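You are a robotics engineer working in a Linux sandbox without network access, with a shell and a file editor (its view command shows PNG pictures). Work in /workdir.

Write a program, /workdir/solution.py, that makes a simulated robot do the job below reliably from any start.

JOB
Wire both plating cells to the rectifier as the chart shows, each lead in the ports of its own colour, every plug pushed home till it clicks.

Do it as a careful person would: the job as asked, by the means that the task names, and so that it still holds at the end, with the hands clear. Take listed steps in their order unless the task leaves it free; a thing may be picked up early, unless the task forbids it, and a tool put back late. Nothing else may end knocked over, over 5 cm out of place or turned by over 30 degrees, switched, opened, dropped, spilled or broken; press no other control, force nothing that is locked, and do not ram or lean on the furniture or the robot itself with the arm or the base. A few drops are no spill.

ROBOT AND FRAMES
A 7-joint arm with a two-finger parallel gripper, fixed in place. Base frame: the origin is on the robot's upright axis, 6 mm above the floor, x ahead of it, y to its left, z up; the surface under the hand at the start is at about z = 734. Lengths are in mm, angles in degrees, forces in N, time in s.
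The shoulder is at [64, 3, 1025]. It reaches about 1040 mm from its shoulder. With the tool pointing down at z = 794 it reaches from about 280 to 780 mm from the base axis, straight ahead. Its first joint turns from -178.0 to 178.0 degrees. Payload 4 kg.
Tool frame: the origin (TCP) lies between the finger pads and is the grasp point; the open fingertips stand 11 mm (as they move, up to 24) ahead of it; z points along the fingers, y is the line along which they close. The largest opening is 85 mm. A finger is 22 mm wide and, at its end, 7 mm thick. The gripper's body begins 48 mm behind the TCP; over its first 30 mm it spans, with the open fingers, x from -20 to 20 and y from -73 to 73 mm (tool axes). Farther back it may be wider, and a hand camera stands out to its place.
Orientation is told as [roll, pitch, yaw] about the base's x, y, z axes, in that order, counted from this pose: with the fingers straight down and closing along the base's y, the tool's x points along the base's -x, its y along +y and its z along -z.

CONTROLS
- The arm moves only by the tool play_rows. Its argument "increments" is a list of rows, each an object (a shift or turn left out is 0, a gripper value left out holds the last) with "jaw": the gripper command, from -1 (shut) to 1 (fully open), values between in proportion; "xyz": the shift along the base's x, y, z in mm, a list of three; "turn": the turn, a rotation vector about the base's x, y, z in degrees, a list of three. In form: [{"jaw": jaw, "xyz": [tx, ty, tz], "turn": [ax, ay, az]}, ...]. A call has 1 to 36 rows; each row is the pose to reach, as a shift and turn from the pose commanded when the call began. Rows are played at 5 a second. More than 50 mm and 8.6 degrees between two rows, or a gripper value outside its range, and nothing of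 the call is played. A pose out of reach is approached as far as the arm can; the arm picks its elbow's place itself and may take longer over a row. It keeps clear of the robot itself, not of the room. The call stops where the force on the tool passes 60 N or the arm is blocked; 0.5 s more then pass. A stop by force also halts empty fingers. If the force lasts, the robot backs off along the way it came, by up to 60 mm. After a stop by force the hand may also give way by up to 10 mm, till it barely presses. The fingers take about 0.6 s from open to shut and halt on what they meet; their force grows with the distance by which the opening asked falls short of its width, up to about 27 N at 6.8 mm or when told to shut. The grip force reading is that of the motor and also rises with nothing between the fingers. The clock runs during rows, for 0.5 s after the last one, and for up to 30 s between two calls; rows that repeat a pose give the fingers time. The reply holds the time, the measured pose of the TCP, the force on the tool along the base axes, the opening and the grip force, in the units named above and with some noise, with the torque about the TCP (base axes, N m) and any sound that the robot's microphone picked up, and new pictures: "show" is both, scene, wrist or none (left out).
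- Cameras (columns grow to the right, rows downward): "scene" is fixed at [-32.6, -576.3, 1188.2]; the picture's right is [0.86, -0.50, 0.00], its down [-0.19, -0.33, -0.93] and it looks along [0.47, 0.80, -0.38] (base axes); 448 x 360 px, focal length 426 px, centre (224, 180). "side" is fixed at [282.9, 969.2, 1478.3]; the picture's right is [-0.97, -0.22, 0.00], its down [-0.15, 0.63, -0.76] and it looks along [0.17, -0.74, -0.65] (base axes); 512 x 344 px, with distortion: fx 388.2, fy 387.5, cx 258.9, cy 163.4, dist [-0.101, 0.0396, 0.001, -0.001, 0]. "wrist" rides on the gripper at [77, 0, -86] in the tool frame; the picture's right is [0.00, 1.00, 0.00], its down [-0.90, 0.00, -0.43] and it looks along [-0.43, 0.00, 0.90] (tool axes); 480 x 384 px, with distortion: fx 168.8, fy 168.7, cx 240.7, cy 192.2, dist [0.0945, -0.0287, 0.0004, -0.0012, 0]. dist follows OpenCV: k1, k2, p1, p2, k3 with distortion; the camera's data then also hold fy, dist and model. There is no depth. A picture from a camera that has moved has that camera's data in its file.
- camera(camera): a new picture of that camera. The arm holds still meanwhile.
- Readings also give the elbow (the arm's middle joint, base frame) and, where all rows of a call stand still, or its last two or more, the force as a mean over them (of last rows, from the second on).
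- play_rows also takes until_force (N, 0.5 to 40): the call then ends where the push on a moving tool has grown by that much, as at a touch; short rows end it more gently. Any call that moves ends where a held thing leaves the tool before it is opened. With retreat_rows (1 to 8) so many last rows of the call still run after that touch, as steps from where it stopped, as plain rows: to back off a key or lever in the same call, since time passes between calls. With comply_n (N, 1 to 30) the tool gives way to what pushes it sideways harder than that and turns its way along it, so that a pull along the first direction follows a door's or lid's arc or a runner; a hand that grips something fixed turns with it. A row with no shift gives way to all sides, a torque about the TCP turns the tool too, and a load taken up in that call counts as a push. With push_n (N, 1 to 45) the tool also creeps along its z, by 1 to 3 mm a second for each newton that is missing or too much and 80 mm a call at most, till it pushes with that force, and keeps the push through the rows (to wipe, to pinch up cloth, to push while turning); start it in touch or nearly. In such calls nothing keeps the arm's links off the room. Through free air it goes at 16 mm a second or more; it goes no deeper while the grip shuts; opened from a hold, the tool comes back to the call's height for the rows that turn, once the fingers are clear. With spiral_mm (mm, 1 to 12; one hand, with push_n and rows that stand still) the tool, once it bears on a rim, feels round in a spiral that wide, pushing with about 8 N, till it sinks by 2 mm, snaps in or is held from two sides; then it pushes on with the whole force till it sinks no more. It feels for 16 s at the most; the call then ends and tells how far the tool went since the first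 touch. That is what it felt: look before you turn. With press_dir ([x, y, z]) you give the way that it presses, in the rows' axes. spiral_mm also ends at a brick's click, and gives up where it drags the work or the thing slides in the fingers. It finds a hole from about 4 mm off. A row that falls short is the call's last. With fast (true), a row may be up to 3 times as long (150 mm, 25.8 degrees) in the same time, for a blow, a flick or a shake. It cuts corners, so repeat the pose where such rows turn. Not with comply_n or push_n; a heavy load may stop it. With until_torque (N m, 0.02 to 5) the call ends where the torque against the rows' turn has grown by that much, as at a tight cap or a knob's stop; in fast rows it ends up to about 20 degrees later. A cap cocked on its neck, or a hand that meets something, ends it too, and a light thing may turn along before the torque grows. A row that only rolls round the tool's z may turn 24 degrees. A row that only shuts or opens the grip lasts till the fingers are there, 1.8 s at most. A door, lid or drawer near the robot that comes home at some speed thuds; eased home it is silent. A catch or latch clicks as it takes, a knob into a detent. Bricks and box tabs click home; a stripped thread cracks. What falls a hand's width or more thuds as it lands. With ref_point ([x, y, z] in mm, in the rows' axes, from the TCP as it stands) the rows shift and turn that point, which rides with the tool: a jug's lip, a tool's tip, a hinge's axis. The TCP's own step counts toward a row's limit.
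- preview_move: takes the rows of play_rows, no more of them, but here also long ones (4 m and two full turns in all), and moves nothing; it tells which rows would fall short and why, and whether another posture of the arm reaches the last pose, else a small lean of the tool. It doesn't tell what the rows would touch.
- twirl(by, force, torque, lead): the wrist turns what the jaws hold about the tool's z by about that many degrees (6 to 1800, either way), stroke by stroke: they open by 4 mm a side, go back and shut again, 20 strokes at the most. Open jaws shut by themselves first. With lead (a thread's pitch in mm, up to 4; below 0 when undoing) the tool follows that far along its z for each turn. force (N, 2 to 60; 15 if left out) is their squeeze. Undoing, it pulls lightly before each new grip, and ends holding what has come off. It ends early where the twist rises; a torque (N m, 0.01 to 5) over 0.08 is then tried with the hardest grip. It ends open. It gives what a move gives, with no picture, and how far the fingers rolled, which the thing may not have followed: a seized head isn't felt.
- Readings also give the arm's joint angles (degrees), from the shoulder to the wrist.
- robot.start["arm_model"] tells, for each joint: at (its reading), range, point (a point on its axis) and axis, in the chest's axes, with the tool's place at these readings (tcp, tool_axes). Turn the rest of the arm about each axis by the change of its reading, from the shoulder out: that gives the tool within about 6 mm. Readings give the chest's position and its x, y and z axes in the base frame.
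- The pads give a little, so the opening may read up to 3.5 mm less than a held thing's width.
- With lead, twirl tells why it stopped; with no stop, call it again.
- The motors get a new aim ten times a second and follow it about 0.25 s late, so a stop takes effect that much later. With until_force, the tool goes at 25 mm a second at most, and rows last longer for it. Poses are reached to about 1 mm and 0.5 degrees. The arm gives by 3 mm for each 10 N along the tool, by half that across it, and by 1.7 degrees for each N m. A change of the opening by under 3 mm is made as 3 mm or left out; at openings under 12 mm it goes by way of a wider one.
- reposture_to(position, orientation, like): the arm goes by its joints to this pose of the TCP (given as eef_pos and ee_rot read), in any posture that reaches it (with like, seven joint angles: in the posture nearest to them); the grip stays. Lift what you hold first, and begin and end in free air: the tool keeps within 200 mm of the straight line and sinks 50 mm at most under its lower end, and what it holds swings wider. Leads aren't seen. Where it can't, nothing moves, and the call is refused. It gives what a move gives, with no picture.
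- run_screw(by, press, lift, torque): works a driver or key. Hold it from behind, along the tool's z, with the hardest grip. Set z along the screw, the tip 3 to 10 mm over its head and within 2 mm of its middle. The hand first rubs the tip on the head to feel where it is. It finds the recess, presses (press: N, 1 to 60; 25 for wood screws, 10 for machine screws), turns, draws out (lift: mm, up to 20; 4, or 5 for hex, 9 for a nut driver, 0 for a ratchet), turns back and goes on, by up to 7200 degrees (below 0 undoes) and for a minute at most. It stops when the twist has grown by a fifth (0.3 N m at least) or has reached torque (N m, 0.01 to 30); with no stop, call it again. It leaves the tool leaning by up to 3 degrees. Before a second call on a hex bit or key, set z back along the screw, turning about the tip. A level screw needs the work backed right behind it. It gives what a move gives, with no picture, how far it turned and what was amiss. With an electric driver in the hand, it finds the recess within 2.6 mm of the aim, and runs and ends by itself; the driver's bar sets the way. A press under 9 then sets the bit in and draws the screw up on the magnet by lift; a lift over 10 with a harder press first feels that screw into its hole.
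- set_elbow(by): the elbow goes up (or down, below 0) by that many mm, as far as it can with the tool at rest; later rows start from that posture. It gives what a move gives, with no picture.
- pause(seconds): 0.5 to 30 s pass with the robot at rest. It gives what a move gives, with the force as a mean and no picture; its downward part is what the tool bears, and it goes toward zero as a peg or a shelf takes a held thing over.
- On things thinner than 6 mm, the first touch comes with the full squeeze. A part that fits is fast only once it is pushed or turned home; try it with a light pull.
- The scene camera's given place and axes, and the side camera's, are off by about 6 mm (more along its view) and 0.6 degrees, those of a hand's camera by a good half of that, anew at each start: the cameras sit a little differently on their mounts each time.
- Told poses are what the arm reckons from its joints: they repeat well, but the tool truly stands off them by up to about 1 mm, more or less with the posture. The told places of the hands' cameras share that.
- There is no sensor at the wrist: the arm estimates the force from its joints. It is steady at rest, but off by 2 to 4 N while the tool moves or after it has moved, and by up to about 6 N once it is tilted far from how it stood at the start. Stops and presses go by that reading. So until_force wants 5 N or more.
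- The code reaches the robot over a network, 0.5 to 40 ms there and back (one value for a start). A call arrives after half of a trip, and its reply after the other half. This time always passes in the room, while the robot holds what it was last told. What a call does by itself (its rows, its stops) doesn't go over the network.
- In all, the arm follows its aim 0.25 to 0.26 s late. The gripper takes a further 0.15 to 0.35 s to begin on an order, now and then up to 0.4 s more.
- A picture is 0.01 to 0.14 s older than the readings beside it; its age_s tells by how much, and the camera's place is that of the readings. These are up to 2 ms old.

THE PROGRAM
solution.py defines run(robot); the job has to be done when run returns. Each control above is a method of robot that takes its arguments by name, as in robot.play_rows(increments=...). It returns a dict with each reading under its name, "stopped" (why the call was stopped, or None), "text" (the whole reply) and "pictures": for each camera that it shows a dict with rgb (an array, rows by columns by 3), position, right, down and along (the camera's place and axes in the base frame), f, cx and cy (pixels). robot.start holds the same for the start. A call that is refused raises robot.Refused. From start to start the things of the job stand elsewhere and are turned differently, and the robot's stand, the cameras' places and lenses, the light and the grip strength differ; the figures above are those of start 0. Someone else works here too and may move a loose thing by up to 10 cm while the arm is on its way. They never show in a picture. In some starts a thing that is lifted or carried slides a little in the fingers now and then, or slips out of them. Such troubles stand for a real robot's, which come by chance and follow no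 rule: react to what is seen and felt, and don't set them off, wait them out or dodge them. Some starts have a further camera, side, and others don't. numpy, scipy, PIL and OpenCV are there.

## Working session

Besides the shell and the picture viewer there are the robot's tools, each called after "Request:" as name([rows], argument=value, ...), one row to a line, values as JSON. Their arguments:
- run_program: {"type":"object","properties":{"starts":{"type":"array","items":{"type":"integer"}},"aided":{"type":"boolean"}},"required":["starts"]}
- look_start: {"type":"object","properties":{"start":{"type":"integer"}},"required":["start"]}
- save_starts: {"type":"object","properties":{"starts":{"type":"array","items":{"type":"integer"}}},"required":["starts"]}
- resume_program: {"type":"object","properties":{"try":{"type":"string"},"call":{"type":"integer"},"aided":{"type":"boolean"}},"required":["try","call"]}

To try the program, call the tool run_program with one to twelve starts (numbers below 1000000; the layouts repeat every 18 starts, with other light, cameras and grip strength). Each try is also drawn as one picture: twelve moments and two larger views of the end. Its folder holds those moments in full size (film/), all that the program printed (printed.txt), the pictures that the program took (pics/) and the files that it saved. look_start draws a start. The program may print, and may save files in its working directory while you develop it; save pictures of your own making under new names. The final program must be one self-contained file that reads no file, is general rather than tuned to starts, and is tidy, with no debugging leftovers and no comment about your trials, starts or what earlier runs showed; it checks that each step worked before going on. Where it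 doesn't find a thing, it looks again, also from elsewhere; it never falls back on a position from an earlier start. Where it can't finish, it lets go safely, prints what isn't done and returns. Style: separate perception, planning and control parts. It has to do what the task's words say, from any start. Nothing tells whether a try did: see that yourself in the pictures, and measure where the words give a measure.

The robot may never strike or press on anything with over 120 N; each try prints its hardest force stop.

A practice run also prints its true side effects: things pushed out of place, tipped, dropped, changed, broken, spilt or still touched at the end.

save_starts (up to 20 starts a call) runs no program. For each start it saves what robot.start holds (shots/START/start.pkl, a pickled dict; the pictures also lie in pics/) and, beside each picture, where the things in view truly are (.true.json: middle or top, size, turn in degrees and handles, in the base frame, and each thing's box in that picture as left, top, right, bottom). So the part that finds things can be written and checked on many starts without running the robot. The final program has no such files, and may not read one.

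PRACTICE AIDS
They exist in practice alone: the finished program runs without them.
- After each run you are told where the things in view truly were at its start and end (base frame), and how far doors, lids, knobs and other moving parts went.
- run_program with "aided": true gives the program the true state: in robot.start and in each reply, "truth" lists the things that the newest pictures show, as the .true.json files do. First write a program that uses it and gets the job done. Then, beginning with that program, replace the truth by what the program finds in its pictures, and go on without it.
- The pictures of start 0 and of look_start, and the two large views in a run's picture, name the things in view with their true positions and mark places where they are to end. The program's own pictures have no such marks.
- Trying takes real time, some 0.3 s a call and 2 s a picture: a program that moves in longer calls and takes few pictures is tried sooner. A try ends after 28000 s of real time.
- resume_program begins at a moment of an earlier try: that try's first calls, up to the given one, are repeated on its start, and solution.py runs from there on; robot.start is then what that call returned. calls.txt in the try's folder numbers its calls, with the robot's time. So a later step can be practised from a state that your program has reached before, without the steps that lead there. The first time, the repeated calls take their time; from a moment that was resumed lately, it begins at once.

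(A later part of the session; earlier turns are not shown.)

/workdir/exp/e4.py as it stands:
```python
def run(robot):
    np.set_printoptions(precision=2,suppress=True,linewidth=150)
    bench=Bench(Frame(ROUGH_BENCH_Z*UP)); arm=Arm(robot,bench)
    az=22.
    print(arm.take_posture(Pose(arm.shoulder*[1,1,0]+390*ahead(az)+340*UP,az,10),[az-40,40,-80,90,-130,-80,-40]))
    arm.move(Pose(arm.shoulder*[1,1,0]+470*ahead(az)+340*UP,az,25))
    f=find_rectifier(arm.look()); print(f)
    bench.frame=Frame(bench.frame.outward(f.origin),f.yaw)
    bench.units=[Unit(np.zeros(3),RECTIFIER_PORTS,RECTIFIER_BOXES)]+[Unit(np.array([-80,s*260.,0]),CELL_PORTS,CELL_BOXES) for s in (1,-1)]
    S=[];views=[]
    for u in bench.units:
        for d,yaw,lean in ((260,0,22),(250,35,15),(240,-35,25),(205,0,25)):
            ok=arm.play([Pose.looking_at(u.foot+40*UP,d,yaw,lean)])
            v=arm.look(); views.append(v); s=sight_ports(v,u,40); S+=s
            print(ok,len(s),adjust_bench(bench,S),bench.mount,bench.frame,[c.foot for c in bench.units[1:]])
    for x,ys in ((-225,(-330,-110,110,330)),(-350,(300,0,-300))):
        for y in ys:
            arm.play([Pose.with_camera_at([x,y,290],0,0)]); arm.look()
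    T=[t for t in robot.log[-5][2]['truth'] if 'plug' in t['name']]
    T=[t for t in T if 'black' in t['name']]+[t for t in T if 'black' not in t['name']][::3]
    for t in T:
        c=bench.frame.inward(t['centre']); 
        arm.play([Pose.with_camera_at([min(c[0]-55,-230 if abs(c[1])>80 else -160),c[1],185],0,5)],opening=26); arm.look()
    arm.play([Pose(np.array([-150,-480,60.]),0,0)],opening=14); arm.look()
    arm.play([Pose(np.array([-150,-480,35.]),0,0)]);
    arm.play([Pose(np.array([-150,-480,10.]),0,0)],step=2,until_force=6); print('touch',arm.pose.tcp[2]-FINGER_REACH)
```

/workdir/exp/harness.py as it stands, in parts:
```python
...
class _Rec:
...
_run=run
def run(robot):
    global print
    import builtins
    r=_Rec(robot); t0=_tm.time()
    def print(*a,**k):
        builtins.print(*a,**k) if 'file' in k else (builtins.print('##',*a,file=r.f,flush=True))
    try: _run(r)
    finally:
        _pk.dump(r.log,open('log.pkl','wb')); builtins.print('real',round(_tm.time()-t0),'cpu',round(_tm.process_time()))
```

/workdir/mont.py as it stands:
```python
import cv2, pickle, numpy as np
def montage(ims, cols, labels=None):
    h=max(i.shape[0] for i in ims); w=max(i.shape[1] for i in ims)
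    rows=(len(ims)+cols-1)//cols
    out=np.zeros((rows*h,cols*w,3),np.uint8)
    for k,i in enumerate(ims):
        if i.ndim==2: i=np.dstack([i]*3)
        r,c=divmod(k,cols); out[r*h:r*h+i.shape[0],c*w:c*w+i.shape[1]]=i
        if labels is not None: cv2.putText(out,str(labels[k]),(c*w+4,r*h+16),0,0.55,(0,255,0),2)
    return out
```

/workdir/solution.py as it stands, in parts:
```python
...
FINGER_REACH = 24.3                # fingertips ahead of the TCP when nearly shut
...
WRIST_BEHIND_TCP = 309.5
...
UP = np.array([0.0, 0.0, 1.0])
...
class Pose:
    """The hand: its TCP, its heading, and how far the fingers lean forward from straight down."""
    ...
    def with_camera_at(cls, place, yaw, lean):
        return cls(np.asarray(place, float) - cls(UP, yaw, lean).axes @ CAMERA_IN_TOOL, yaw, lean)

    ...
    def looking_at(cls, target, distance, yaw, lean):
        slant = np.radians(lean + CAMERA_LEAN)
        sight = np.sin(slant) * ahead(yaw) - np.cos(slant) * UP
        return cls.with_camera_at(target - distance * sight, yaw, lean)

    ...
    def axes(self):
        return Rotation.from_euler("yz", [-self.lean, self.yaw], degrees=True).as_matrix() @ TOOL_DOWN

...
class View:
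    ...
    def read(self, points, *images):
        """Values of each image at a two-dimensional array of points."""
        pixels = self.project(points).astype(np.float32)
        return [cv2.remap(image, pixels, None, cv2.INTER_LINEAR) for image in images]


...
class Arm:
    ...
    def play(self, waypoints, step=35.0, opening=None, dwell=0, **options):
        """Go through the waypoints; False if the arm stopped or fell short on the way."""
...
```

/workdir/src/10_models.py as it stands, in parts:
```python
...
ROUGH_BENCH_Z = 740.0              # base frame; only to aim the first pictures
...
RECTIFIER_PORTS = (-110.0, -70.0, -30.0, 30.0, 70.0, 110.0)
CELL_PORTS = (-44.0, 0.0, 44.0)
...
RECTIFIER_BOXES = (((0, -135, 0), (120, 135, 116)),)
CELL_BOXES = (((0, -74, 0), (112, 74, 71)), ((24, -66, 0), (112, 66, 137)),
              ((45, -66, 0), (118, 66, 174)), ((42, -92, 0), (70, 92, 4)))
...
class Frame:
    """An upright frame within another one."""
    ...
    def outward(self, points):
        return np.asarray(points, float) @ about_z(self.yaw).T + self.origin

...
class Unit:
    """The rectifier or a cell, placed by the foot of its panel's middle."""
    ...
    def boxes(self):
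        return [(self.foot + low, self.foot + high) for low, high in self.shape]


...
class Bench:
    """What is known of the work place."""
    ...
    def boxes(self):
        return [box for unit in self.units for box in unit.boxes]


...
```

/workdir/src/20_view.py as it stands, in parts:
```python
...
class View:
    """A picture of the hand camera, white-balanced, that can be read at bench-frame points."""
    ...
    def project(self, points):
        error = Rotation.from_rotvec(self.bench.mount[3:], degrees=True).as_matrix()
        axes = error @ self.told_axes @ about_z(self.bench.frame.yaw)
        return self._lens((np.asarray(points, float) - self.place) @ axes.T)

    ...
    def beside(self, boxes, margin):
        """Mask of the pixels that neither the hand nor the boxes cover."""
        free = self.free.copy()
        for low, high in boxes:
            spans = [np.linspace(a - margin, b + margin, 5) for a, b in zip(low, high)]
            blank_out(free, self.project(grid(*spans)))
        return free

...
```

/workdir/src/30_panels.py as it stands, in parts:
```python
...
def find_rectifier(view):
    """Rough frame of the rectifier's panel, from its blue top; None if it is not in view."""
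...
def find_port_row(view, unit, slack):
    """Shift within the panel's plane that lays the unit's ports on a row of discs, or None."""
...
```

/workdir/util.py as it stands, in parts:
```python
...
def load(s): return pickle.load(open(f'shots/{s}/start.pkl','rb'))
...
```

```bash
cd /workdir; grep -v taken runs/006*/trace.txt | cut -c1-230 | grep -E '##|reach|stop'
```

```text
## True
## Frame(origin=array([640., 240.,   0.]), yaw=np.float64(0.0))
## True 6 0.07705293179697749 [ 0.03  0.01 -0.09  0.    0.12  0.13] Frame(origin=array([644.2 , 238.15, 735.12]), yaw=np.float64(0.13999205513456534)) [array([-80., 260.,   0.]), array([ -80., -260.,    0.])]
## True 5 0.13247038471652992 [ 0.41 -0.89 -0.78 -0.3   0.07  0.05] Frame(origin=array([642.45, 238.82, 733.57]), yaw=np.float64(-0.11373823129016378)) [array([-80., 260.,   0.]), array([ -80., -260.,    0.])]
## True 5 0.1392544193076602 [ 2.27  1.43 -1.61 -0.76  0.23  0.09] Frame(origin=array([641.73, 239.67, 734.23]), yaw=np.float64(0.009608308678087023)) [array([-80., 260.,   0.]), array([ -80., -260.,    0.])]
## True 6 0.12966674037851111 [ 2.65  3.36 -4.18 -0.61  0.2   0.19] Frame(origin=array([641.72, 240.29, 737.83]), yaw=np.float64(0.10417260723847716)) [array([-80., 260.,   0.]), array([ -80., -260.,    0.])]
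## True 3 0.12284749225973461 [ 2.68  3.42 -4.22 -0.61  0.2   0.2 ] Frame(origin=array([641.72, 240.31, 737.89]), yaw=np.float64(0.10398881300321793)) [array([-80.42, 260.42,   0.  ]), array([ -80., -260.,    0.])]
## True 3 0.11909953827438481 [ 2.8   4.14 -4.73 -0.64  0.23  0.19] Frame(origin=array([641.76, 240.33, 738.69]), yaw=np.float64(0.09291607849742481)) [array([-80.66, 260.24,   0.  ]), array([ -80., -260.,    0.])]
## True 3 0.09679431682464243 [ 3.03  4.32 -4.99 -0.65  0.25  0.19] Frame(origin=array([641.65, 240.47, 738.99]), yaw=np.float64(0.08099757251728466)) [array([-80.86, 260.03,   0.  ]), array([ -80., -260.,    0.])]
## True 3 0.13565560509233054 [ 2.88  5.25 -6.11 -0.59  0.17  0.22] Frame(origin=array([641.56, 240.72, 740.67]), yaw=np.float64(0.12871284066346309)) [array([-80.46, 260.25,   0.  ]), array([ -80., -260.,    0.])]
## True 3 0.13204108631371747 [ 2.88  5.26 -6.11 -0.59  0.17  0.22] Frame(origin=array([641.56, 240.72, 740.68]), yaw=np.float64(0.12968354332246826)) [array([-80.45, 260.25,   0.  ]), array([ -80.51, -260.84,    0.  ])]
## True 3 0.1842420965376604 [ 2.55  3.56 -4.86 -0.54  0.11  0.24] Frame(origin=array([641.49, 240.59, 738.74]), yaw=np.float64(0.1618779946617435)) [array([-80.31, 260.29,   0.  ]), array([ -80.33, -260.2 ,    0.  ])]
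## True 3 0.17432211291684624 [ 2.4   3.3  -4.65 -0.52  0.11  0.25] Frame(origin=array([641.54, 240.45, 738.45]), yaw=np.float64(0.1815952631256457)) [array([-80.21, 260.33,   0.  ]), array([ -80.1 , -259.91,    0.  ])]
## True 3 0.16540733175031805 [ 2.55  3.07 -4.39 -0.52  0.15  0.21] Frame(origin=array([641.56, 240.4 , 738.1 ]), yaw=np.float64(0.1384076110021018)) [array([-80.41, 260.27,   0.  ]), array([ -79.94, -260.09,    0.  ])]
34 53.9  [492.0, 552.0, 940.9] [0.1, -0.3, 0.0] F [1.5, 0.8, 0.7] w 85.1 0.1 q [52, 73, -48, 1, -132, -106, -53]  {'out of reach, approached as far as the arm can': 'row 7 (row 7: joint 4 at its end (1 is at the shoulder); short b
57 84.8 {'until_force': 6} [491.9, -239.9, 759.4] [0.1, 0.1, 0.4] F [0.8, 1.0, 2.0] w 13.6 0.0 q [-60, 61, -56, 95, -121, -58, -16] stopped in row 11: the force on the tool changed b 
## touch -3.0004308287413366
```

```bash
cd /workdir && python3 - <<'E'
s=open('exp/e4.py').read()
s=s.replace("def run(robot):","""def vp(arm,target,d,yaw,lean):
    for l in sorted(np.arange(-20,45,2.5),key=lambda l:abs(l-lean)):
        p=Pose.looking_at(np.array(target,float),d,yaw,l)
        if 275<np.linalg.norm(p.tcp-WRIST_BEHIND_TCP*p.axes[:,2]-arm.shoulder)<690: return p
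    print('NO VIEW',target); return arm.aimed_pose
def run(robot):""")
s=s.replace("Pose.looking_at(u.foot+40*UP,d,yaw,lean)","vp(arm,u.foot+40*UP,d,yaw,lean)")
s=s.replace("Pose.with_camera_at([x,y,290],0,0)","vp(arm,[x+138,y,0],321,0,0)")
s=s.replace("Pose.with_camera_at([min(c[0]-55,-230 if abs(c[1])>80 else -160),c[1],185],0,5)","vp(arm,[min(c[0]-55,-230 if abs(c[1])>80 else -160)+109,c[1],0],215,0,5)")
s=s.replace("-150,-480","-35,0").replace("60.]),0,0)],opening=14","60.]),0,25)],opening=14").replace("35.]),0,0)","40.]),0,25)").replace("10.]),0,0)","10.]),0,25)").replace("-FINGER_REACH)","-26.67)")
s=s.replace("    arm.play([Pose(np.array([-35,0,60.])","    arm.play([Pose(np.array([-170,0,120.]),0,10),Pose(np.array([-35,0,60.])")
s=s.replace("print(ok,len(s),adjust","print(ok,len(s),adjust")
open('exp/e4.py','w').write(s)
E
cat src/{00,10,20,30,60}_*.py exp/e4.py exp/harness.py > solution.py
```

```text
(no output)
```

Request:
run_program(starts=[1,2,3,4,5,6,8,9,10,11,13,16], aided=true)

```text
start 1: the program ran to its end; ended at 68 s after 57 calls; force stops 0; side effects: none; picture: runs/007_start1/film.png
truly, at the start (base frame, mm): black lead middle [104.0, 517.0, 746.0]; black plug middle [153.0, 629.0, 750.0], turned -43.0 degrees; black plug middle [211.0, 574.0, 750.0], turned -43.0 degrees; yellow lead middle [198.0, 348.0, 746.0]; yellow plug middle [273.0, 444.0, 750.0], turned -57.0 degrees; yellow plug middle [316.0, 377.0, 750.0], turned -57.0 degrees; red lead middle [283.0, 439.0, 746.0]; red plug middle [396.0, 486.0, 750.0], turned -86.0 degrees; red plug middle [401.0, 406.0, 750.0], turned -86.0 degrees; yellow lead middle [423.0, 331.0, 746.0]; yellow plug middle [471.0, 443.0, 750.0], turned -42.0 degrees; yellow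 plug middle [530.0, 389.0, 750.0], turned -42.0 degrees; black lead middle [322.0, 195.0, 746.0]; black plug middle [404.0, 284.0, 750.0], turned -62.0 degrees; black plug middle [442.0, 213.0, 750.0], turned -62.0 degrees; red lead middle [510.0, 39.0, 746.0]
truly, at the end (base frame, mm): black lead middle [104.0, 517.0, 746.0]; black plug middle [153.0, 629.0, 750.0], turned -43.0 degrees; black plug middle [211.0, 574.0, 750.0], turned -43.0 degrees; yellow lead middle [198.0, 348.0, 746.0]; yellow plug middle [273.0, 444.0, 750.0], turned -57.0 degrees; yellow plug middle [316.0, 377.0, 750.0], turned -57.0 degrees; red lead middle [283.0, 439.0, 746.0]; red plug middle [396.0, 486.0, 750.0], turned -86.0 degrees; red plug middle [401.0, 406.0, 750.0], turned -86.0 degrees; yellow lead middle [423.0, 331.0, 746.0]; yellow plug middle [471.0, 443.0, 750.0], turned -42.0 degrees; yellow plug middle [530.0, 389.0, 750.0], turned -42.0 degrees; black lead middle [322.0, 195.0, 746.0]; black plug middle [404.0, 284.0, 750.0], turned -62.0 degrees; black plug middle [442.0, 213.0, 750.0], turned -62.0 degrees; red lead middle [510.0, 39.0, 746.0]
real 50 cpu 4

start 2: the program ran to its end; ended at 70 s after 57 calls; force stops 0; side effects: none; picture: runs/007_start2/film.png
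truly, at the start (base frame, mm): black lead middle [350.0, 510.0, 739.0]; black plug middle [467.0, 544.0, 743.0], turned -93.0 degrees; black plug middle [463.0, 464.0, 743.0], turned -93.0 degrees; yellow lead middle [378.0, 301.0, 739.0]; yellow plug middle [450.0, 399.0, 743.0], turned -56.0 degrees; yellow plug middle [495.0, 333.0, 743.0], turned -56.0 degrees; red lead middle [589.0, 172.0, 739.0]; red plug middle [579.0, 207.0, 743.0], turned -56.0 degrees; red plug middle [623.0, 141.0, 743.0], turned -56.0 degrees; yellow lead middle [425.0, 116.0, 739.0]; yellow plug middle [540.0, 158.0, 743.0], turned -89.0 degrees; yellow plug middle [541.0, 78.0, 743.0], turned -89.0 degrees; black lead middle [435.0, -42.0, 739.0]; black plug middle [543.0, 16.0, 743.0], turned -81.0 degrees; black plug middle [555.0, -63.0, 743.0], turned -81.0 degrees; red lead middle [445.0, -204.0, 739.0]
truly, at the end (base frame, mm): black lead middle [350.0, 510.0, 739.0]; black plug middle [467.0, 544.0, 743.0], turned -93.0 degrees; black plug middle [463.0, 464.0, 743.0], turned -93.0 degrees; yellow lead middle [378.0, 301.0, 739.0]; yellow plug middle [450.0, 399.0, 743.0], turned -56.0 degrees; yellow plug middle [495.0, 333.0, 743.0], turned -56.0 degrees; red lead middle [589.0, 172.0, 739.0]; red plug middle [579.0, 207.0, 743.0], turned -56.0 degrees; red plug middle [623.0, 141.0, 743.0], turned -56.0 degrees; yellow lead middle [425.0, 116.0, 739.0]; yellow plug middle [540.0, 158.0, 743.0], turned -89.0 degrees; yellow plug middle [541.0, 78.0, 743.0], turned -89.0 degrees; black lead middle [435.0, -42.0, 739.0]; black plug middle [543.0, 16.0, 743.0], turned -81.0 degrees; black plug middle [555.0, -63.0, 743.0], turned -81.0 degrees; red lead middle [445.0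, -204.0, 739.0]
real 53 cpu 4

start 3: the program ran to its end; ended at 69 s after 57 calls; force stops 0; side effects: yellow lead2 a is still touched; picture: runs/007_start3/film.png
truly, at the start (base frame, mm): black lead middle [316.0, 351.0, 744.0]; black plug middle [437.0, 344.0, 750.0], turned -112.0 degrees; black plug middle [407.0, 270.0, 750.0], turned -112.0 degrees; yellow lead middle [439.0, 292.0, 746.0]; yellow plug middle [556.0, 327.0, 750.0], turned -92.0 degrees; yellow plug middle [553.0, 247.0, 750.0], turned -92.0 degrees; red lead middle [486.0, 119.0, 746.0]; red plug middle [590.0, 183.0, 750.0], turned -78.0 degrees; red plug middle [607.0, 105.0, 750.0], turned -78.0 degrees; yellow lead middle [478.0, -2.0, 746.0]; yellow plug middle [597.0, 25.0, 750.0], turned -96.0 degrees; yellow plug middle [588.0, -54.0, 750.0], turned -96.0 degrees; black lead middle [288.0, -104.0, 746.0]; black plug middle [401.0, -59.0, 750.0], turned -87.0 degrees; black plug middle [405.0, -139.0, 750.0], turned -87.0 degrees; red lead middle [280.0, -211.0, 746.0]
truly, at the end (base frame, mm): black lead middle [316.0, 351.0, 744.0]; black plug middle [437.0, 344.0, 750.0], turned -112.0 degrees; black plug middle [407.0, 270.0, 750.0], turned -112.0 degrees; yellow lead middle [439.0, 292.0, 746.0]; yellow plug middle [556.0, 327.0, 750.0], turned -92.0 degrees; yellow plug middle [553.0, 247.0, 750.0], turned -92.0 degrees; red lead middle [486.0, 119.0, 746.0]; red plug middle [590.0, 183.0, 750.0], turned -78.0 degrees; red plug middle [607.0, 105.0, 750.0], turned -78.0 degrees; yellow lead middle [478.0, 2.0, 748.0]; yellow plug middle [595.0, 23.0, 751.0], turned -104.0 degrees; yellow plug middle [588.0, -54.0, 750.0], turned -96.0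 degrees; black lead middle [288.0, -104.0, 746.0]; black plug middle [401.0, -59.0, 750.0], turned -87.0 degrees; black plug middle [405.0, -139.0, 750.0], turned -87.0 degrees; red lead middle [280.0, -211.0, 746.0]
real 55 cpu 4

start 4: the program crashed; ended at 23 s after 5 calls; force stops 0; side effects: none; picture: runs/007_start4/film.png
truly, at the start (base frame, mm): black lead middle [199.0, 438.0, 732.0]; black plug middle [306.0, 495.0, 740.0], turned -81.0 degrees; black plug middle [319.0, 416.0, 740.0], turned -81.0 degrees; yellow lead middle [460.0, 360.0, 736.0]; yellow plug middle [568.0, 416.0, 740.0], turned -82.0 degrees; yellow plug middle [579.0, 337.0, 740.0], turned -82.0 degrees; red lead middle [496.0, 286.0, 738.0]; red plug middle [598.0, 303.0, 740.0], turned -82.0 degrees; red plug middle [610.0, 223.0, 740.0], turned -82.0 degrees; yellow lead middle [409.0, 212.0, 736.0]; yellow plug middle [508.0, 284.0, 740.0], turned -73.0 degrees; yellow plug middle [531.0, 207.0, 740.0], turned -73.0 degrees; black lead middle [411.0, 65.0, 736.0]; black plug middle [525.0, 110.0, 740.0], turned -88.0 degrees; black plug middle [528.0, 30.0, 740.0], turned -88.0 degrees; red lead middle [427.0, -128.0, 736.0]
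truly, at the end (base frame, mm): black lead middle [199.0, 438.0, 732.0]; black plug middle [306.0, 495.0, 740.0], turned -81.0 degrees; black plug middle [319.0, 416.0, 740.0], turned -81.0 degrees; yellow lead middle [460.0, 360.0, 736.0]; yellow plug middle [568.0, 416.0, 740.0], turned -82.0 degrees; yellow plug middle [579.0, 337.0, 740.0], turned -82.0 degrees; red lead middle [496.0, 286.0, 738.0]; red plug middle [598.0, 303.0, 740.0], turned -82.0 degrees; red plug middle [610.0, 223.0, 740.0], turned -82.0 degrees; yellow lead middle [409.0, 212.0, 736.0]; yellow plug middle [508.0, 284.0, 740.0], turned -73.0 degrees; yellow plug middle [531.0, 207.0, 740.0], turned -73.0 degrees; black lead middle [411.0, 65.0, 736.0]; black plug middle [525.0, 110.0, 740.0], turned -88.0 degrees; black plug middle [528.0, 30.0, 740.0], turned -88.0 degrees; red lead middle [427.0, -128.0, 736.0]
real 15 cpu 3
Traceback (most recent call last):
  File "solution.py", line 578, in run
    try: _run(r)
         ~~~~^^^
  File "solution.py", line 540, in run
    print(ok,len(s),adjust_bench(bench,S),bench.mount,bench.frame,[c.foot for c in bench.units[1:]])
                    ~~~~~~~~~~~~^^^^^^^^^
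  File "solution.py", line 418, in adjust_bench
    fit = least_squares(misses, start, loss="soft_l1", f_scale=0.3)
  File "solution.py", line 416, in misses
    return np.concatenate([np.concatenate(pixels).ravel(), *priors])
                           ~~~~~~~~~~~~~~^^^^^^^^
ValueError: need at least one array to concatenate

start 5: the program crashed; ended at 22 s after 5 calls; force stops 0; side effects: none; picture: runs/007_start5/film.png
truly, at the start (base frame, mm): black lead middle [67.0, 562.0, 738.0]; black plug middle [86.0, 682.0, 741.0], turned -28.0 degrees; black plug middle [157.0, 644.0, 741.0], turned -28.0 degrees; yellow lead middle [206.0, 471.0, 738.0]; yellow plug middle [272.0, 572.0, 741.0], turned -52.0 degrees; yellow plug middle [322.0, 509.0, 741.0], turned -52.0 degrees; red lead middle [237.0, 441.0, 737.0]; red plug middle [306.0, 542.0, 741.0], turned -53.0 degrees; red plug middle [353.0, 477.0, 741.0], turned -53.0 degrees; yellow lead middle [320.0, 382.0, 739.0]; yellow plug middle [408.0, 470.0, 741.0], turned -71.0 degrees; yellow plug middle [434.0, 395.0, 741.0], turned -71.0 degrees; black lead middle [307.0, 256.0, 737.0]; black plug middle [363.0, 364.0, 741.0], turned -47.0 degrees; black plug middle [418.0, 306.0, 741.0], turned -47.0 degrees; red lead middle [429.0, 180.0, 738.0]
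truly, at the end (base frame, mm): black lead middle [67.0, 562.0, 738.0]; black plug middle [86.0, 682.0, 741.0], turned -28.0 degrees; black plug middle [157.0, 644.0, 741.0], turned -28.0 degrees; yellow lead middle [206.0, 471.0, 738.0]; yellow plug middle [272.0, 572.0, 741.0], turned -52.0 degrees; yellow plug middle [322.0, 509.0, 741.0], turned -52.0 degrees; red lead middle [237.0, 441.0, 737.0]; red plug middle [306.0, 542.0, 741.0], turned -53.0 degrees; red plug middle [353.0, 477.0, 741.0], turned -53.0 degrees; yellow lead middle [320.0, 382.0, 739.0]; yellow plug middle [408.0, 470.0, 741.0], turned -71.0 degrees; yellow plug middle [434.0, 395.0, 741.0], turned -71.0 degrees; black lead middle [307.0, 256.0, 737.0]; black plug middle [363.0, 364.0, 741.0], turned -47.0 degrees; black plug middle [418.0, 306.0, 741.0], turned -47.0 degrees; red lead middle [429.0, 180.0, 738.0]
real 14 cpu 3
Traceback (most recent call last):
  File "solution.py", line 578, in run
    try: _run(r)
         ~~~~^^^
  File "solution.py", line 540, in run
    print(ok,len(s),adjust_bench(bench,S),bench.mount,bench.frame,[c.foot for c in bench.units[1:]])
                    ~~~~~~~~~~~~^^^^^^^^^
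  File "solution.py", line 418, in adjust_bench
    fit = least_squares(misses, start, loss="soft_l1", f_scale=0.3)
  File "solution.py", line 416, in misses
    return np.concatenate([np.concatenate(pixels).ravel(), *priors])
                           ~~~~~~~~~~~~~~^^^^^^^^
ValueError: need at least one array to concatenate

start 6: the program ran to its end; ended at 79 s after 57 calls; force stops 0; side effects: yellow lead2 a is still touched; picture: runs/007_start6/film.png
truly, at the start (base frame, mm): black lead middle [360.0, 365.0, 733.0]; black plug middle [465.0, 427.0, 737.0], turned -79.0 degrees; black plug middle [481.0, 348.0, 737.0], turned -79.0 degrees; yellow lead middle [347.0, 247.0, 733.0]; yellow plug middle [461.0, 289.0, 737.0], turned -89.0 degrees; yellow plug middle [462.0, 209.0, 737.0], turned -89.0 degrees; red lead middle [383.0, 49.0, 734.0]; red plug middle [498.0, 88.0, 737.0], turned -89.0 degrees; red plug middle [498.0, 8.0, 737.0], turned -91.0 degrees; yellow lead middle [463.0, 35.0, 733.0]; yellow plug middle [582.0, 58.0, 737.0], turned -99.0 degrees; yellow plug middle [571.0, -21.0, 737.0], turned -98.0 degrees; black lead middle [379.0, -51.0, 733.0]; black plug middle [499.0, -80.0, 737.0], turned -123.0 degrees; black plug middle [454.0, -146.0, 737.0], turned -124.0 degrees; red lead middle [446.0, -299.0, 733.0]
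truly, at the end (base frame, mm): black lead middle [360.0, 365.0, 733.0]; black plug middle [465.0, 427.0, 737.0], turned -79.0 degrees; black plug middle [481.0, 348.0, 737.0], turned -79.0 degrees; yellow lead middle [347.0, 247.0, 733.0]; yellow plug middle [461.0, 289.0, 737.0], turned -89.0 degrees; yellow plug middle [462.0, 209.0, 737.0], turned -89.0 degrees; red lead middle [383.0, 49.0, 734.0]; red plug middle [498.0, 88.0, 737.0], turned -89.0 degrees; red plug middle [498.0, 8.0, 737.0], turned -91.0 degrees; yellow lead middle [465.0, 35.0, 740.0]; yellow plug middle [584.0, 58.0, 741.0], turned -100.0 degrees; yellow plug middle [571.0, -21.0, 737.0], turned -98.0 degrees; black lead middle [379.0, -51.0, 733.0]; black plug middle [499.0, -80.0, 737.0], turned -123.0 degrees; black plug middle [454.0, -146.0, 737.0], turned -124.0 degrees; red lead middle [446.0, -299.0, 733.0]
real 59 cpu 4

start 8: the program ran to its end; ended at 85 s after 57 calls; force stops 0; side effects: none; picture: runs/007_start8/film.png
truly, at the start (base frame, mm): black lead middle [395.0, 387.0, 736.0]; black plug middle [516.0, 403.0, 740.0], turned -102.0 degrees; black plug middle [499.0, 324.0, 740.0], turned -102.0 degrees; yellow lead middle [295.0, 292.0, 736.0]; yellow plug middle [417.0, 298.0, 740.0], turned -106.0 degrees; yellow plug middle [395.0, 221.0, 740.0], turned -106.0 degrees; red lead middle [448.0, 136.0, 739.0]; red plug middle [570.0, 145.0, 740.0], turned -108.0 degrees; red plug middle [545.0, 69.0, 740.0], turned -108.0 degrees; yellow lead middle [341.0, 139.0, 736.0]; yellow plug middle [458.0, 174.0, 740.0], turned -93.0 degrees; yellow plug middle [454.0, 94.0, 740.0], turned -93.0 degrees; black lead middle [381.0, -40.0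, 737.0]; black plug middle [499.0, -6.0, 740.0], turned -94.0 degrees; black plug middle [493.0, -86.0, 740.0], turned -94.0 degrees; red lead middle [288.0, -58.0, 736.0]
truly, at the end (base frame, mm): black lead middle [395.0, 387.0, 736.0]; black plug middle [516.0, 403.0, 740.0], turned -102.0 degrees; black plug middle [499.0, 324.0, 740.0], turned -102.0 degrees; yellow lead middle [295.0, 292.0, 736.0]; yellow plug middle [417.0, 298.0, 740.0], turned -106.0 degrees; yellow plug middle [395.0, 221.0, 740.0], turned -106.0 degrees; red lead middle [448.0, 137.0, 739.0]; red plug middle [570.0, 145.0, 740.0], turned -110.0 degrees; red plug middle [545.0, 69.0, 740.0], turned -108.0 degrees; yellow lead middle [341.0, 139.0, 736.0]; yellow plug middle [458.0, 174.0, 740.0], turned -93.0 degrees; yellow plug middle [454.0, 94.0, 740.0], turned -93.0 degrees; black lead middle [381.0, -40.0, 737.0]; black plug middle [499.0, -6.0, 740.0], turned -94.0 degrees; black plug middle [493.0, -86.0, 740.0], turned -94.0 degrees; red lead middle [288.0, -58.0, 736.0]
real 60 cpu 4

start 9: the program ran to its end; ended at 69 s after 57 calls; force stops 0; side effects: none; picture: runs/007_start9/film.png
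truly, at the start (base frame, mm): black lead middle [75.0, 577.0, 744.0]; black plug middle [179.0, 641.0, 748.0], turned -78.0 degrees; black plug middle [196.0, 563.0, 748.0], turned -78.0 degrees; yellow lead middle [262.0, 407.0, 744.0]; yellow plug middle [348.0, 493.0, 748.0], turned -65.0 degrees; yellow plug middle [383.0, 420.0, 748.0], turned -65.0 degrees; red lead middle [382.0, 300.0, 744.0]; red plug middle [446.0, 403.0, 748.0], turned -51.0 degrees; red plug middle [497.0, 341.0, 748.0], turned -51.0 degrees; yellow lead middle [275.0, 193.0, 744.0]; yellow plug middle [342.0, 296.0, 748.0], turned -51.0 degrees; yellow plug middle [389.0, 232.0, 748.0], turned -47.0 degrees; black lead middle [352.0, 146.0, 745.0]; black plug middle [448.0, 219.0, 748.0], turned -74.0 degrees; black plug middle [476.0, 144.0, 748.0], turned -72.0 degrees; red lead middle [496.0, -43.0, 744.0]
truly, at the end (base frame, mm): black lead middle [75.0, 577.0, 744.0]; black plug middle [179.0, 641.0, 748.0], turned -78.0 degrees; black plug middle [196.0, 563.0, 748.0], turned -78.0 degrees; yellow lead middle [262.0, 407.0, 744.0]; yellow plug middle [348.0, 493.0, 748.0], turned -65.0 degrees; yellow plug middle [383.0, 420.0, 748.0], turned -65.0 degrees; red lead middle [382.0, 300.0, 744.0]; red plug middle [446.0, 403.0, 748.0], turned -51.0 degrees; red plug middle [497.0, 341.0, 748.0], turned -51.0 degrees; yellow lead middle [275.0, 193.0, 744.0]; yellow plug middle [342.0, 296.0, 748.0], turned -51.0 degrees; yellow plug middle [389.0, 232.0, 748.0], turned -47.0 degrees; black lead middle [352.0, 146.0, 745.0]; black plug middle [448.0, 219.0, 748.0], turned -74.0 degrees; black plug middle [476.0, 144.0, 748.0], turned -72.0 degrees; red lead middle [496.0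, -43.0, 744.0]
real 51 cpu 4

start 10: the program ran to its end; ended at 72 s after 57 calls; force stops 0; side effects: none; picture: runs/007_start10/film.png
truly, at the start (base frame, mm): black lead middle [122.0, 603.0, 751.0]; black plug middle [149.0, 720.0, 755.0], turned -31.0 degrees; black plug middle [217.0, 682.0, 755.0], turned -37.0 degrees; yellow lead middle [154.0, 551.0, 754.0]; yellow plug middle [247.0, 621.0, 755.0], turned -75.0 degrees; yellow plug middle [279.0, 557.0, 755.0], turned -71.0 degrees; red lead middle [223.0, 495.0, 751.0]; red plug middle [339.0, 534.0, 755.0], turned -91.0 degrees; red plug middle [338.0, 454.0, 755.0], turned -90.0 degrees; yellow lead middle [358.0, 404.0, 751.0]; yellow plug middle [474.0, 444.0, 755.0], turned -91.0 degrees; yellow plug middle [472.0, 364.0, 755.0], turned -91.0 degrees; black lead middle [397.0, 171.0, 752.0]; black plug middle [457.0, 282.0, 755.0], turned -43.0 degrees; black plug middle [506.0, 217.0, 755.0], turned -47.0 degrees; red lead middle [475.0, 134.0, 751.0]
truly, at the end (base frame, mm): black lead middle [122.0, 603.0, 751.0]; black plug middle [149.0, 720.0, 755.0], turned -31.0 degrees; black plug middle [217.0, 682.0, 755.0], turned -37.0 degrees; yellow lead middle [154.0, 551.0, 754.0]; yellow plug middle [247.0, 621.0, 755.0], turned -75.0 degrees; yellow plug middle [279.0, 557.0, 755.0], turned -71.0 degrees; red lead middle [223.0, 495.0, 751.0]; red plug middle [339.0, 534.0, 755.0], turned -91.0 degrees; red plug middle [338.0, 454.0, 755.0], turned -90.0 degrees; yellow lead middle [358.0, 404.0, 751.0]; yellow plug middle [474.0, 444.0, 755.0], turned -91.0 degrees; yellow plug middle [472.0, 364.0, 755.0], turned -91.0 degrees; black lead middle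 [397.0, 171.0, 752.0]; black plug middle [457.0, 282.0, 755.0], turned -43.0 degrees; black plug middle [506.0, 217.0, 755.0], turned -47.0 degrees; red lead middle [475.0, 134.0, 751.0]
real 54 cpu 4

start 11: the program ran to its end; ended at 81 s after 57 calls; force stops 0; side effects: none; picture: runs/007_start11/film.png
truly, at the start (base frame, mm): black lead middle [141.0, 567.0, 739.0]; black plug middle [224.0, 655.0, 743.0], turned -63.0 degrees; black plug middle [261.0, 584.0, 743.0], turned -63.0 degrees; yellow lead middle [193.0, 437.0, 740.0]; yellow plug middle [271.0, 531.0, 743.0], turned -59.0 degrees; yellow plug middle [312.0, 462.0, 743.0], turned -59.0 degrees; red lead middle [298.0, 475.0, 739.0]; red plug middle [352.0, 585.0, 743.0], turned -46.0 degrees; red plug middle [409.0, 527.0, 743.0], turned -46.0 degrees; yellow lead middle [337.0, 356.0, 739.0]; yellow plug middle [390.0, 465.0, 743.0], turned -45.0 degrees; yellow plug middle [447.0, 409.0, 743.0], turned -45.0 degrees; black lead middle [337.0, 213.0, 739.0]; black plug middle [439.0, 280.0, 743.0], turned -76.0 degrees; black plug middle [459.0, 203.0, 743.0], turned -76.0 degrees; red lead middle [482.0, 61.0, 739.0]
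truly, at the end (base frame, mm): black lead middle [141.0, 567.0, 739.0]; black plug middle [224.0, 655.0, 743.0], turned -63.0 degrees; black plug middle [261.0, 584.0, 743.0], turned -63.0 degrees; yellow lead middle [193.0, 437.0, 740.0]; yellow plug middle [271.0, 531.0, 743.0], turned -59.0 degrees; yellow plug middle [312.0, 462.0, 743.0], turned -59.0 degrees; red lead middle [298.0, 475.0, 739.0]; red plug middle [352.0, 585.0, 743.0], turned -46.0 degrees; red plug middle [409.0, 527.0, 743.0], turned -46.0 degrees; yellow lead middle [337.0, 356.0, 739.0]; yellow plug middle [390.0, 465.0, 743.0], turned -45.0 degrees; yellow plug middle [447.0, 409.0, 743.0], turned -45.0 degrees; black lead middle [337.0, 213.0, 739.0]; black plug middle [439.0, 280.0, 743.0], turned -76.0 degrees; black plug middle [459.0, 203.0, 743.0], turned -76.0 degrees; red lead middle [482.0, 61.0, 739.0]
real 58 cpu 4

start 13: the program ran to its end; ended at 84 s after 57 calls; force stops 0; side effects: none; picture: runs/007_start13/film.png
truly, at the start (base frame, mm): black lead middle [471.0, 513.0, 739.0]; black plug middle [563.0, 593.0, 742.0], turned -68.0 degrees; black plug middle [592.0, 519.0, 742.0], turned -68.0 degrees; yellow lead middle [361.0, 354.0, 739.0]; yellow plug middle [479.0, 384.0, 742.0], turned -95.0 degrees; yellow plug middle [472.0, 305.0, 742.0], turned -95.0 degrees; red lead middle [351.0, 216.0, 739.0]; red plug middle [467.0, 253.0, 742.0], turned -91.0 degrees; red plug middle [466.0, 173.0, 742.0], turned -91.0 degrees; yellow lead middle [432.0, 114.0, 738.0]; yellow plug middle [540.0, 175.0, 742.0], turned -82.0 degrees; yellow plug middle [551.0, 96.0, 742.0], turned -82.0 degrees; black lead middle [433.0, 19.0, 739.0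]; black plug middle [550.0, 52.0, 742.0], turned -93.0 degrees; black plug middle [545.0, -28.0, 742.0], turned -93.0 degrees; red lead middle [438.0, -139.0, 739.0]
truly, at the end (base frame, mm): black lead middle [471.0, 513.0, 739.0]; black plug middle [563.0, 593.0, 742.0], turned -68.0 degrees; black plug middle [592.0, 519.0, 742.0], turned -68.0 degrees; yellow lead middle [361.0, 354.0, 739.0]; yellow plug middle [479.0, 384.0, 742.0], turned -95.0 degrees; yellow plug middle [472.0, 305.0, 742.0], turned -95.0 degrees; red lead middle [351.0, 216.0, 739.0]; red plug middle [467.0, 253.0, 742.0], turned -91.0 degrees; red plug middle [466.0, 173.0, 742.0], turned -91.0 degrees; yellow lead middle [432.0, 114.0, 738.0]; yellow plug middle [540.0, 175.0, 742.0], turned -82.0 degrees; yellow plug middle [551.0, 96.0, 742.0], turned -82.0 degrees; black lead middle [433.0, 19.0, 739.0]; black plug middle [550.0, 52.0, 742.0], turned -93.0 degrees; black plug middle [545.0, -28.0, 742.0], turned -93.0 degrees; red lead middle [438.0, -139.0, 739.0]
real 57 cpu 4

start 16: the program ran to its end; ended at 84 s after 57 calls; force stops 0; side effects: none; picture: runs/007_start16/film.png
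truly, at the start (base frame, mm): black lead middle [201.0, 605.0, 746.0]; black plug middle [242.0, 720.0, 749.0], turned -39.0 degrees; black plug middle [304.0, 670.0, 749.0], turned -39.0 degrees; yellow lead middle [377.0, 416.0, 746.0]; yellow plug middle [449.0, 515.0, 749.0], turned -54.0 degrees; yellow plug middle [494.0, 448.0, 749.0], turned -56.0 degrees; red lead middle [276.0, 383.0, 746.0]; red plug middle [363.0, 469.0, 749.0], turned -64.0 degrees; red plug middle [397.0, 397.0, 750.0], turned -65.0 degrees; yellow lead middle [397.0, 281.0, 747.0]; yellow plug middle [481.0, 378.0, 749.0], turned -57.0 degrees; yellow plug middle [510.0, 303.0, 749.0], turned -57.0 degrees; black lead middle [410.0, 186.0, 746.0]; black plug middle [502.0, 246.0, 750.0], turned -83.0 degrees; black plug middle [540.0, 177.0, 749.0], turned -76.0 degrees; red lead middle [571.0, -61.0, 746.0]
truly, at the end (base frame, mm): black lead middle [201.0, 605.0, 746.0]; black plug middle [242.0, 720.0, 749.0], turned -39.0 degrees; black plug middle [304.0, 670.0, 749.0], turned -39.0 degrees; yellow lead middle [377.0, 416.0, 746.0]; yellow plug middle [449.0, 515.0, 749.0], turned -54.0 degrees; yellow plug middle [494.0, 448.0, 749.0], turned -56.0 degrees; red lead middle [276.0, 383.0, 746.0]; red plug middle [363.0, 469.0, 749.0], turned -64.0 degrees; red plug middle [397.0, 397.0, 750.0], turned -65.0 degrees; yellow lead middle [397.0, 281.0, 747.0]; yellow plug middle [481.0, 378.0, 749.0], turned -57.0 degrees; yellow plug middle [510.0, 303.0, 749.0], turned -57.0 degrees; black lead middle [410.0, 186.0, 746.0]; black plug middle [502.0, 246.0, 750.0], turned -83.0 degrees; black plug middle [540.0, 177.0, 749.0], turned -76.0 degrees; red lead middle [571.0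, -61.0, 746.0]
real 60 cpu 4
```

```bash
cd /workdir; for d in runs/00[7-9]* runs/01*; do echo $d $(grep -c '## True [1-6]' $d/trace.txt) $(grep '## Frame' $d/trace.txt|sed 's/array//g;s/np.float64//'); grep '## True [0-9]' $d/trace.txt | tail -1 | sed 's/array//g;s/np.float64//;s/\(\.[0-9][0-9]\)[0-9]*/\1/g'; grep -E 'touch|NO VIEW|reach|False|REFUS' $d/trace.txt | cut -c1-200; done
```

```text
runs/007_start1 11 ## Frame(origin=([546.46, 469.73, 0. ]), yaw=(36.0))
## True 3 0.12 [ 0.58 -0.67  3.81  0.32 -0.23 -0.27] Frame(origin=([545.63, 473.83, 742.36]), yaw=(34.99)) [([-80.62, 260.23,   0.  ]), ([ -79.7 , -259.93,    0.  ])]
1 reposture_to REFUSED it found no way there; nothing moved
## False
22 28.0  [594.3, 156.3, 908.6] [0.0, -16.7, 61.1] F [0.5, 0.9, -0.7] w 85.2 0.1 q [-23, 86, -116, 88, 88, 100, 175]  {'out of reach, approached as far as the arm can': 'row 5 (row 5: joint 7 at its en
## False 3 0.11261094960054788 [ 0.8  -0.31  3.31  0.35 -0.22 -0.28] Frame(origin=array([545.47, 473.97, 743.07]), yaw=np.float64(34.98468746619771)) [array([-80.65, 260.22,   0.  ]), array([ -79.69, 
## touch 0.5736982596473155
runs/007_start10 11 ## Frame(origin=([527.4 , 523.47, 0. ]), yaw=(37.5))
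## True 3 0.15 [ 0.96  2.23 -2.67 -0.02  0.24  0.01] Frame(origin=([521.47, 516.94, 749.43]), yaw=(36.33)) [([-80.19, 260.25,   0.  ]), ([ -79.64, -259.91,    0.  ])]
1 reposture_to REFUSED it found no way there; nothing moved
## False
22 30.1  [582.3, 199.3, 915.7] [0.0, -16.3, 65.5] F [-0.4, 0.7, -0.4] w 85.2 0.0 q [-18, 85, -116, 86, 88, 100, 176]  {'out of reach, approached as far as the arm can': 'row 6 (row 6: joint 7 at its e
## False 3 0.12597355238350463 [ 1.27  1.77 -2.25 -0.02  0.37 -0.05] Frame(origin=array([521.63, 516.76, 748.79]), yaw=np.float64(36.253253109766305)) [array([-80.53, 260.18,   0.  ]), array([ -79.08,
## touch -1.2978750357492999
runs/007_start11 12 ## Frame(origin=([488.37, 517.24, 0. ]), yaw=(39.0))
## True 3 0.21 [ 0.4   2.97  3.18  0.12  0.76 -0.37] Frame(origin=([494.05, 530.92, 735.44]), yaw=(38.06)) [([-82.8 , 259.01,   0.  ]), ([ -76.98, -261.42,    0.  ])]
## touch 0.587634648404638
runs/007_start13 12 ## Frame(origin=([660.51, 152.17, 0. ]), yaw=(7.5))
## True 3 0.30 [ 0.32 -3.32  1.5  -0.24  0.3  -0.3 ] Frame(origin=([659.87, 152.06, 735.06]), yaw=(6.61)) [([-80.73, 260.21,   0.  ]), ([ -78.93, -260.39,    0.  ])]
## touch 0.367587168885688
runs/007_start16 12 ## Frame(origin=([573.84, 428.65, 0. ]), yaw=(31.5))
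## True 3 0.10 [ 1.97 -1.22 -1.44 -0.12  0.35  0.3 ] Frame(origin=([568.38, 424.74, 740.58]), yaw=(32.29)) [([-80.69, 259.71,   0.  ]), ([ -79.21, -260.03,    0.  ])]
## touch 1.6535259037672887
runs/007_start2 12 ## Frame(origin=([670., 200., 0.]), yaw=(0.0))
## True 3 0.15 [-1.57 -0.66  2.02 -0.37  0.07 -0.27] Frame(origin=([674.79, 193.21, 734.97]), yaw=(3.63)) [([-82.35, 259.28,   0.  ]), ([ -77.59, -260.69,    0.  ])]
1 reposture_to REFUSED it found no way there; nothing moved
## False
## touch 0.7593416780699265
runs/007_start3 10 ## Frame(origin=([650.51, 37.83, 0. ]), yaw=(-7.5))
## True 3 0.19 [ 0.45  0.59 -2.27  0.12  0.57  0.29] Frame(origin=([652.7 ,  31.58, 744.15]), yaw=(-8.37)) [([-79.61, 260.56,   0.  ]), ([ -80.38, -259.49,    0.  ])]
1 reposture_to REFUSED it found no way there; nothing moved
## False
8 12.7  [596.9, 80.3, 891.1] [-0.2, -24.1, -37.8] F [1.6, -0.8, 1.2] w 85.3 0.0 q [60, 84, 114, 100, -82, 88, -175]  {'out of reach, approached as far as the arm can': 'row 11 (row 11: joint 7 at its 
## False 5 0.1303219410678701 [ 1.7   0.82 -2.56  0.18  0.76  0.07] Frame(origin=array([652.9 ,  31.87, 744.58]), yaw=np.float64(-8.714369524190598)) [array([-80., 260.,   0.]), array([ -80., -260.,  
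16 22.3  [553.1, 314.2, 901.6] [0.1, -20.6, -9.9] F [1.5, -1.7, 0.3] w 85.3 0.0 q [77, 85, 116, 89, -86, 96, -175]  {'out of reach, approached as far as the arm can': 'row 7 (row 7: joint 7 at its end
## False 3 0.14883694137711195 [ 0.61  1.31 -3.14  0.15  0.49  0.33] Frame(origin=array([652.72,  32.06, 745.34]), yaw=np.float64(-8.333204195461054)) [array([-79.24, 260.66,   0.  ]), array([ -80., -
34 41.5  [541.3, 294.6, 947.2] [0.2, 0.0, -7.9] F [-0.1, -0.2, 0.4] w 85.3 0.0 q [62, 76, 114, 70, -85, 117, -175]  {'out of reach, approached as far as the arm can': 'row 5 (row 5: joint 6, 7 at its 
36 42.4  [502.0, 317.5, 947.3] [0.2, -0.1, -7.8] F [1.2, -1.2, 1.6] w 85.3 0.1 q [68, 76, 115, 76, -82, 117, -176]  {'out of reach, approached as far as the arm can': 'row 2 (row 2: joint 6, 7 at its 
50 61.5  [544.5, 316.1, 850.1] [0.1, -5.1, -7.9] F [0.3, -0.7, -0.4] w 26.0 0.1 q [69, 82, 104, 80, -84, 100, -175]  {'out of reach, approached as far as the arm can': 'row 14 (row 14: joint 7 at its 
## touch -1.018512021960234
runs/007_start4 0 ## Frame(origin=([631.31, 292.53, 0. ]), yaw=(12.0))
runs/007_start5 0 ## Frame(origin=([480.41, 519.85, 0. ]), yaw=(42.0))
runs/007_start6 12 ## Frame(origin=([635., 65., 0.]), yaw=(0.0))
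## True 3 0.20 [ 2.21 -2.34  5.55 -0.08  0.47 -0.57] Frame(origin=([640.05,  63.43, 732.79]), yaw=(-1.71)) [([-82.27, 259.34,   0.  ]), ([ -77.25, -260.61,    0.  ])]
## touch 1.6391624924459158
runs/007_start8 12 ## Frame(origin=([620., 130., 0.]), yaw=(0.0))
## True 3 0.14 [ 2.18 -0.16  5.32 -0.15  0.47 -0.08] Frame(origin=([631.45, 130.95, 731.63]), yaw=(-2.36)) [([-80.56, 260.07,   0.  ]), ([ -79.75, -259.86,    0.  ])]
## touch 1.2988242048064187
runs/007_start9 12 ## Frame(origin=([508.84, 413.65, 0. ]), yaw=(31.5))
## True 3 0.07 [ 0.48 -0.44  0.18 -0.3   0.28 -0.06] Frame(origin=([506.58, 414.09, 741.43]), yaw=(30.99)) [([-80.45, 259.96,   0.  ]), ([ -79.46, -260.21,    0.  ])]
1 reposture_to REFUSED it found no way there; nothing moved
## False
## touch -0.7028259382961295
runs/01*grep: runs/01*/trace.txt: No such file or directory
grep: runs/01*/trace.txt: No such file or directory
grep: runs/01*/trace.txt: No such file or directory
grep: runs/01*/trace.txt: No such file or directory
```

```bash
cd /workdir && cat > dev.py <<'E'
import glob, pickle, json, sys, cv2, numpy as np, time
from mont import montage
np.set_printoptions(precision=2,suppress=True,linewidth=170)
for _f in sorted(glob.glob('/workdir/src/*.py')): exec(compile(open(_f).read(),_f,'exec'),globals())
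def log(name): return pickle.load(open(glob.glob(f'/workdir/runs/{name}/log.pkl')[0],'rb'))
def views_of(L,bench):
    out=[];w=85;last=None
    for i,(n,kw,r) in enumerate(L):
        if isinstance(r,tuple): continue
        if 'width' in r: w=r['width'];last=r
        if n=='camera' and 'wrist' in r['pictures']:
            v=View(r['pictures']['wrist'],bench,w); v.call=i; v.truth=r.get('truth'); v.reply=last; out.append(v)
    return out
def u8(x,g=150): 
    x=np.clip(np.asarray(x,float)*g,0,255).astype(np.uint8); return np.ascontiguousarray(x[...,::-1]) if x.ndim==3 else x
def big(x,k): return cv2.resize(x,None,fx=k,fy=k,interpolation=cv2.INTER_CUBIC)
E
cat > t1.py <<'E'
from dev import *
ims=[]
for s in (4,5,13):
    L=log(f'007_start{s}'); bench=Bench(Frame(ROUGH_BENCH_Z*UP)); V=views_of(L,bench)
    f=find_rectifier(V[0]); bench.frame=Frame(bench.frame.outward(f.origin),f.yaw)
    bench.units=[Unit(np.zeros(3),RECTIFIER_PORTS,RECTIFIER_BOXES)]+[Unit(np.array([-80,s*260.,0]),CELL_PORTS,CELL_BOXES) for s in (1,-1)]
    v=V[1]; sh=find_port_row(v,bench.units[0],40); print(sh)
    im=big(u8(v.rgb*(0.6+0.4*v.beside(bench.boxes[1:],2))[...,None]),2)
    for p in v.project(bench.units[0].port_places+(0 if sh is None else sh)): cv2.circle(im,tuple((p*2+.5).round().astype(int)),2,(0,255,0),-1)
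    ims.append(im[260:560,130:830])
v=V[-2]; ims.append(big(u8(v.rgb+0.3*(1-v.free)[...,None]),1)[84:])
cv2.imwrite('v/a.png',montage(ims,2))
E
python3 t1.py; head -qn1 runs/007*/trace.txt | cut -c1-170
```

```text
[0. 4. 3.]
[ 0. 25.  3.]
[0. 1. 0.]
1 reposture_to REFUSED it found no way there; nothing moved
1 reposture_to REFUSED it found no way there; nothing moved
1 11.7  [424.4, 141.7, 1080.1] [-0.1, -10.1, 22.2] F [0.4, 0.4, 2.2] w 85.1 0.0 q [-41, 30, -96, 96, -144, -80, -35]  
1 15.0  [423.9, 140.7, 1080.4] [-0.1, -10.1, 22.1] F [-1.3, 0.3, -0.8] w 85.3 0.1 q [-42, 30, -96, 96, -145, -80, -35]  
1 15.0  [424.7, 141.7, 1079.6] [-0.2, -10.0, 21.9] F [0.9, -1.0, 0.4] w 85.2 0.0 q [-41, 30, -95, 96, -145, -80, -35]  
1 reposture_to REFUSED it found no way there; nothing moved
1 reposture_to REFUSED it found no way there; nothing moved
1 17.4  [418.4, 141.7, 1080.2] [-0.1, -10.0, 22.0] F [-0.8, -1.0, -0.3] w 85.3 0.1 q [-42, 29, -97, 96, -145, -80, -36]  
1 16.3  [426.7, 145.3, 1080.0] [-0.1, -10.0, 21.7] F [-1.0, 0.2, -1.1] w 85.3 0.1 q [-40, 30, -95, 95, -144, -80, -36]  
1 10.3  [422.9, 140.9, 1080.3] [-0.1, -10.2, 21.9] F [0.4, 1.4, -1.3] w 85.1 0.0 q [-42, 30, -96, 96, -145, -79, -35]  
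1 14.9  [426.6, 143.4, 1079.6] [0.1, -9.8, 21.8] F [2.0, 0.3, -1.0] w 85.3 0.1 q [-40, 30, -95, 95, -144, -80, -36]  
1 reposture_to REFUSED it found no way there; nothing moved
```

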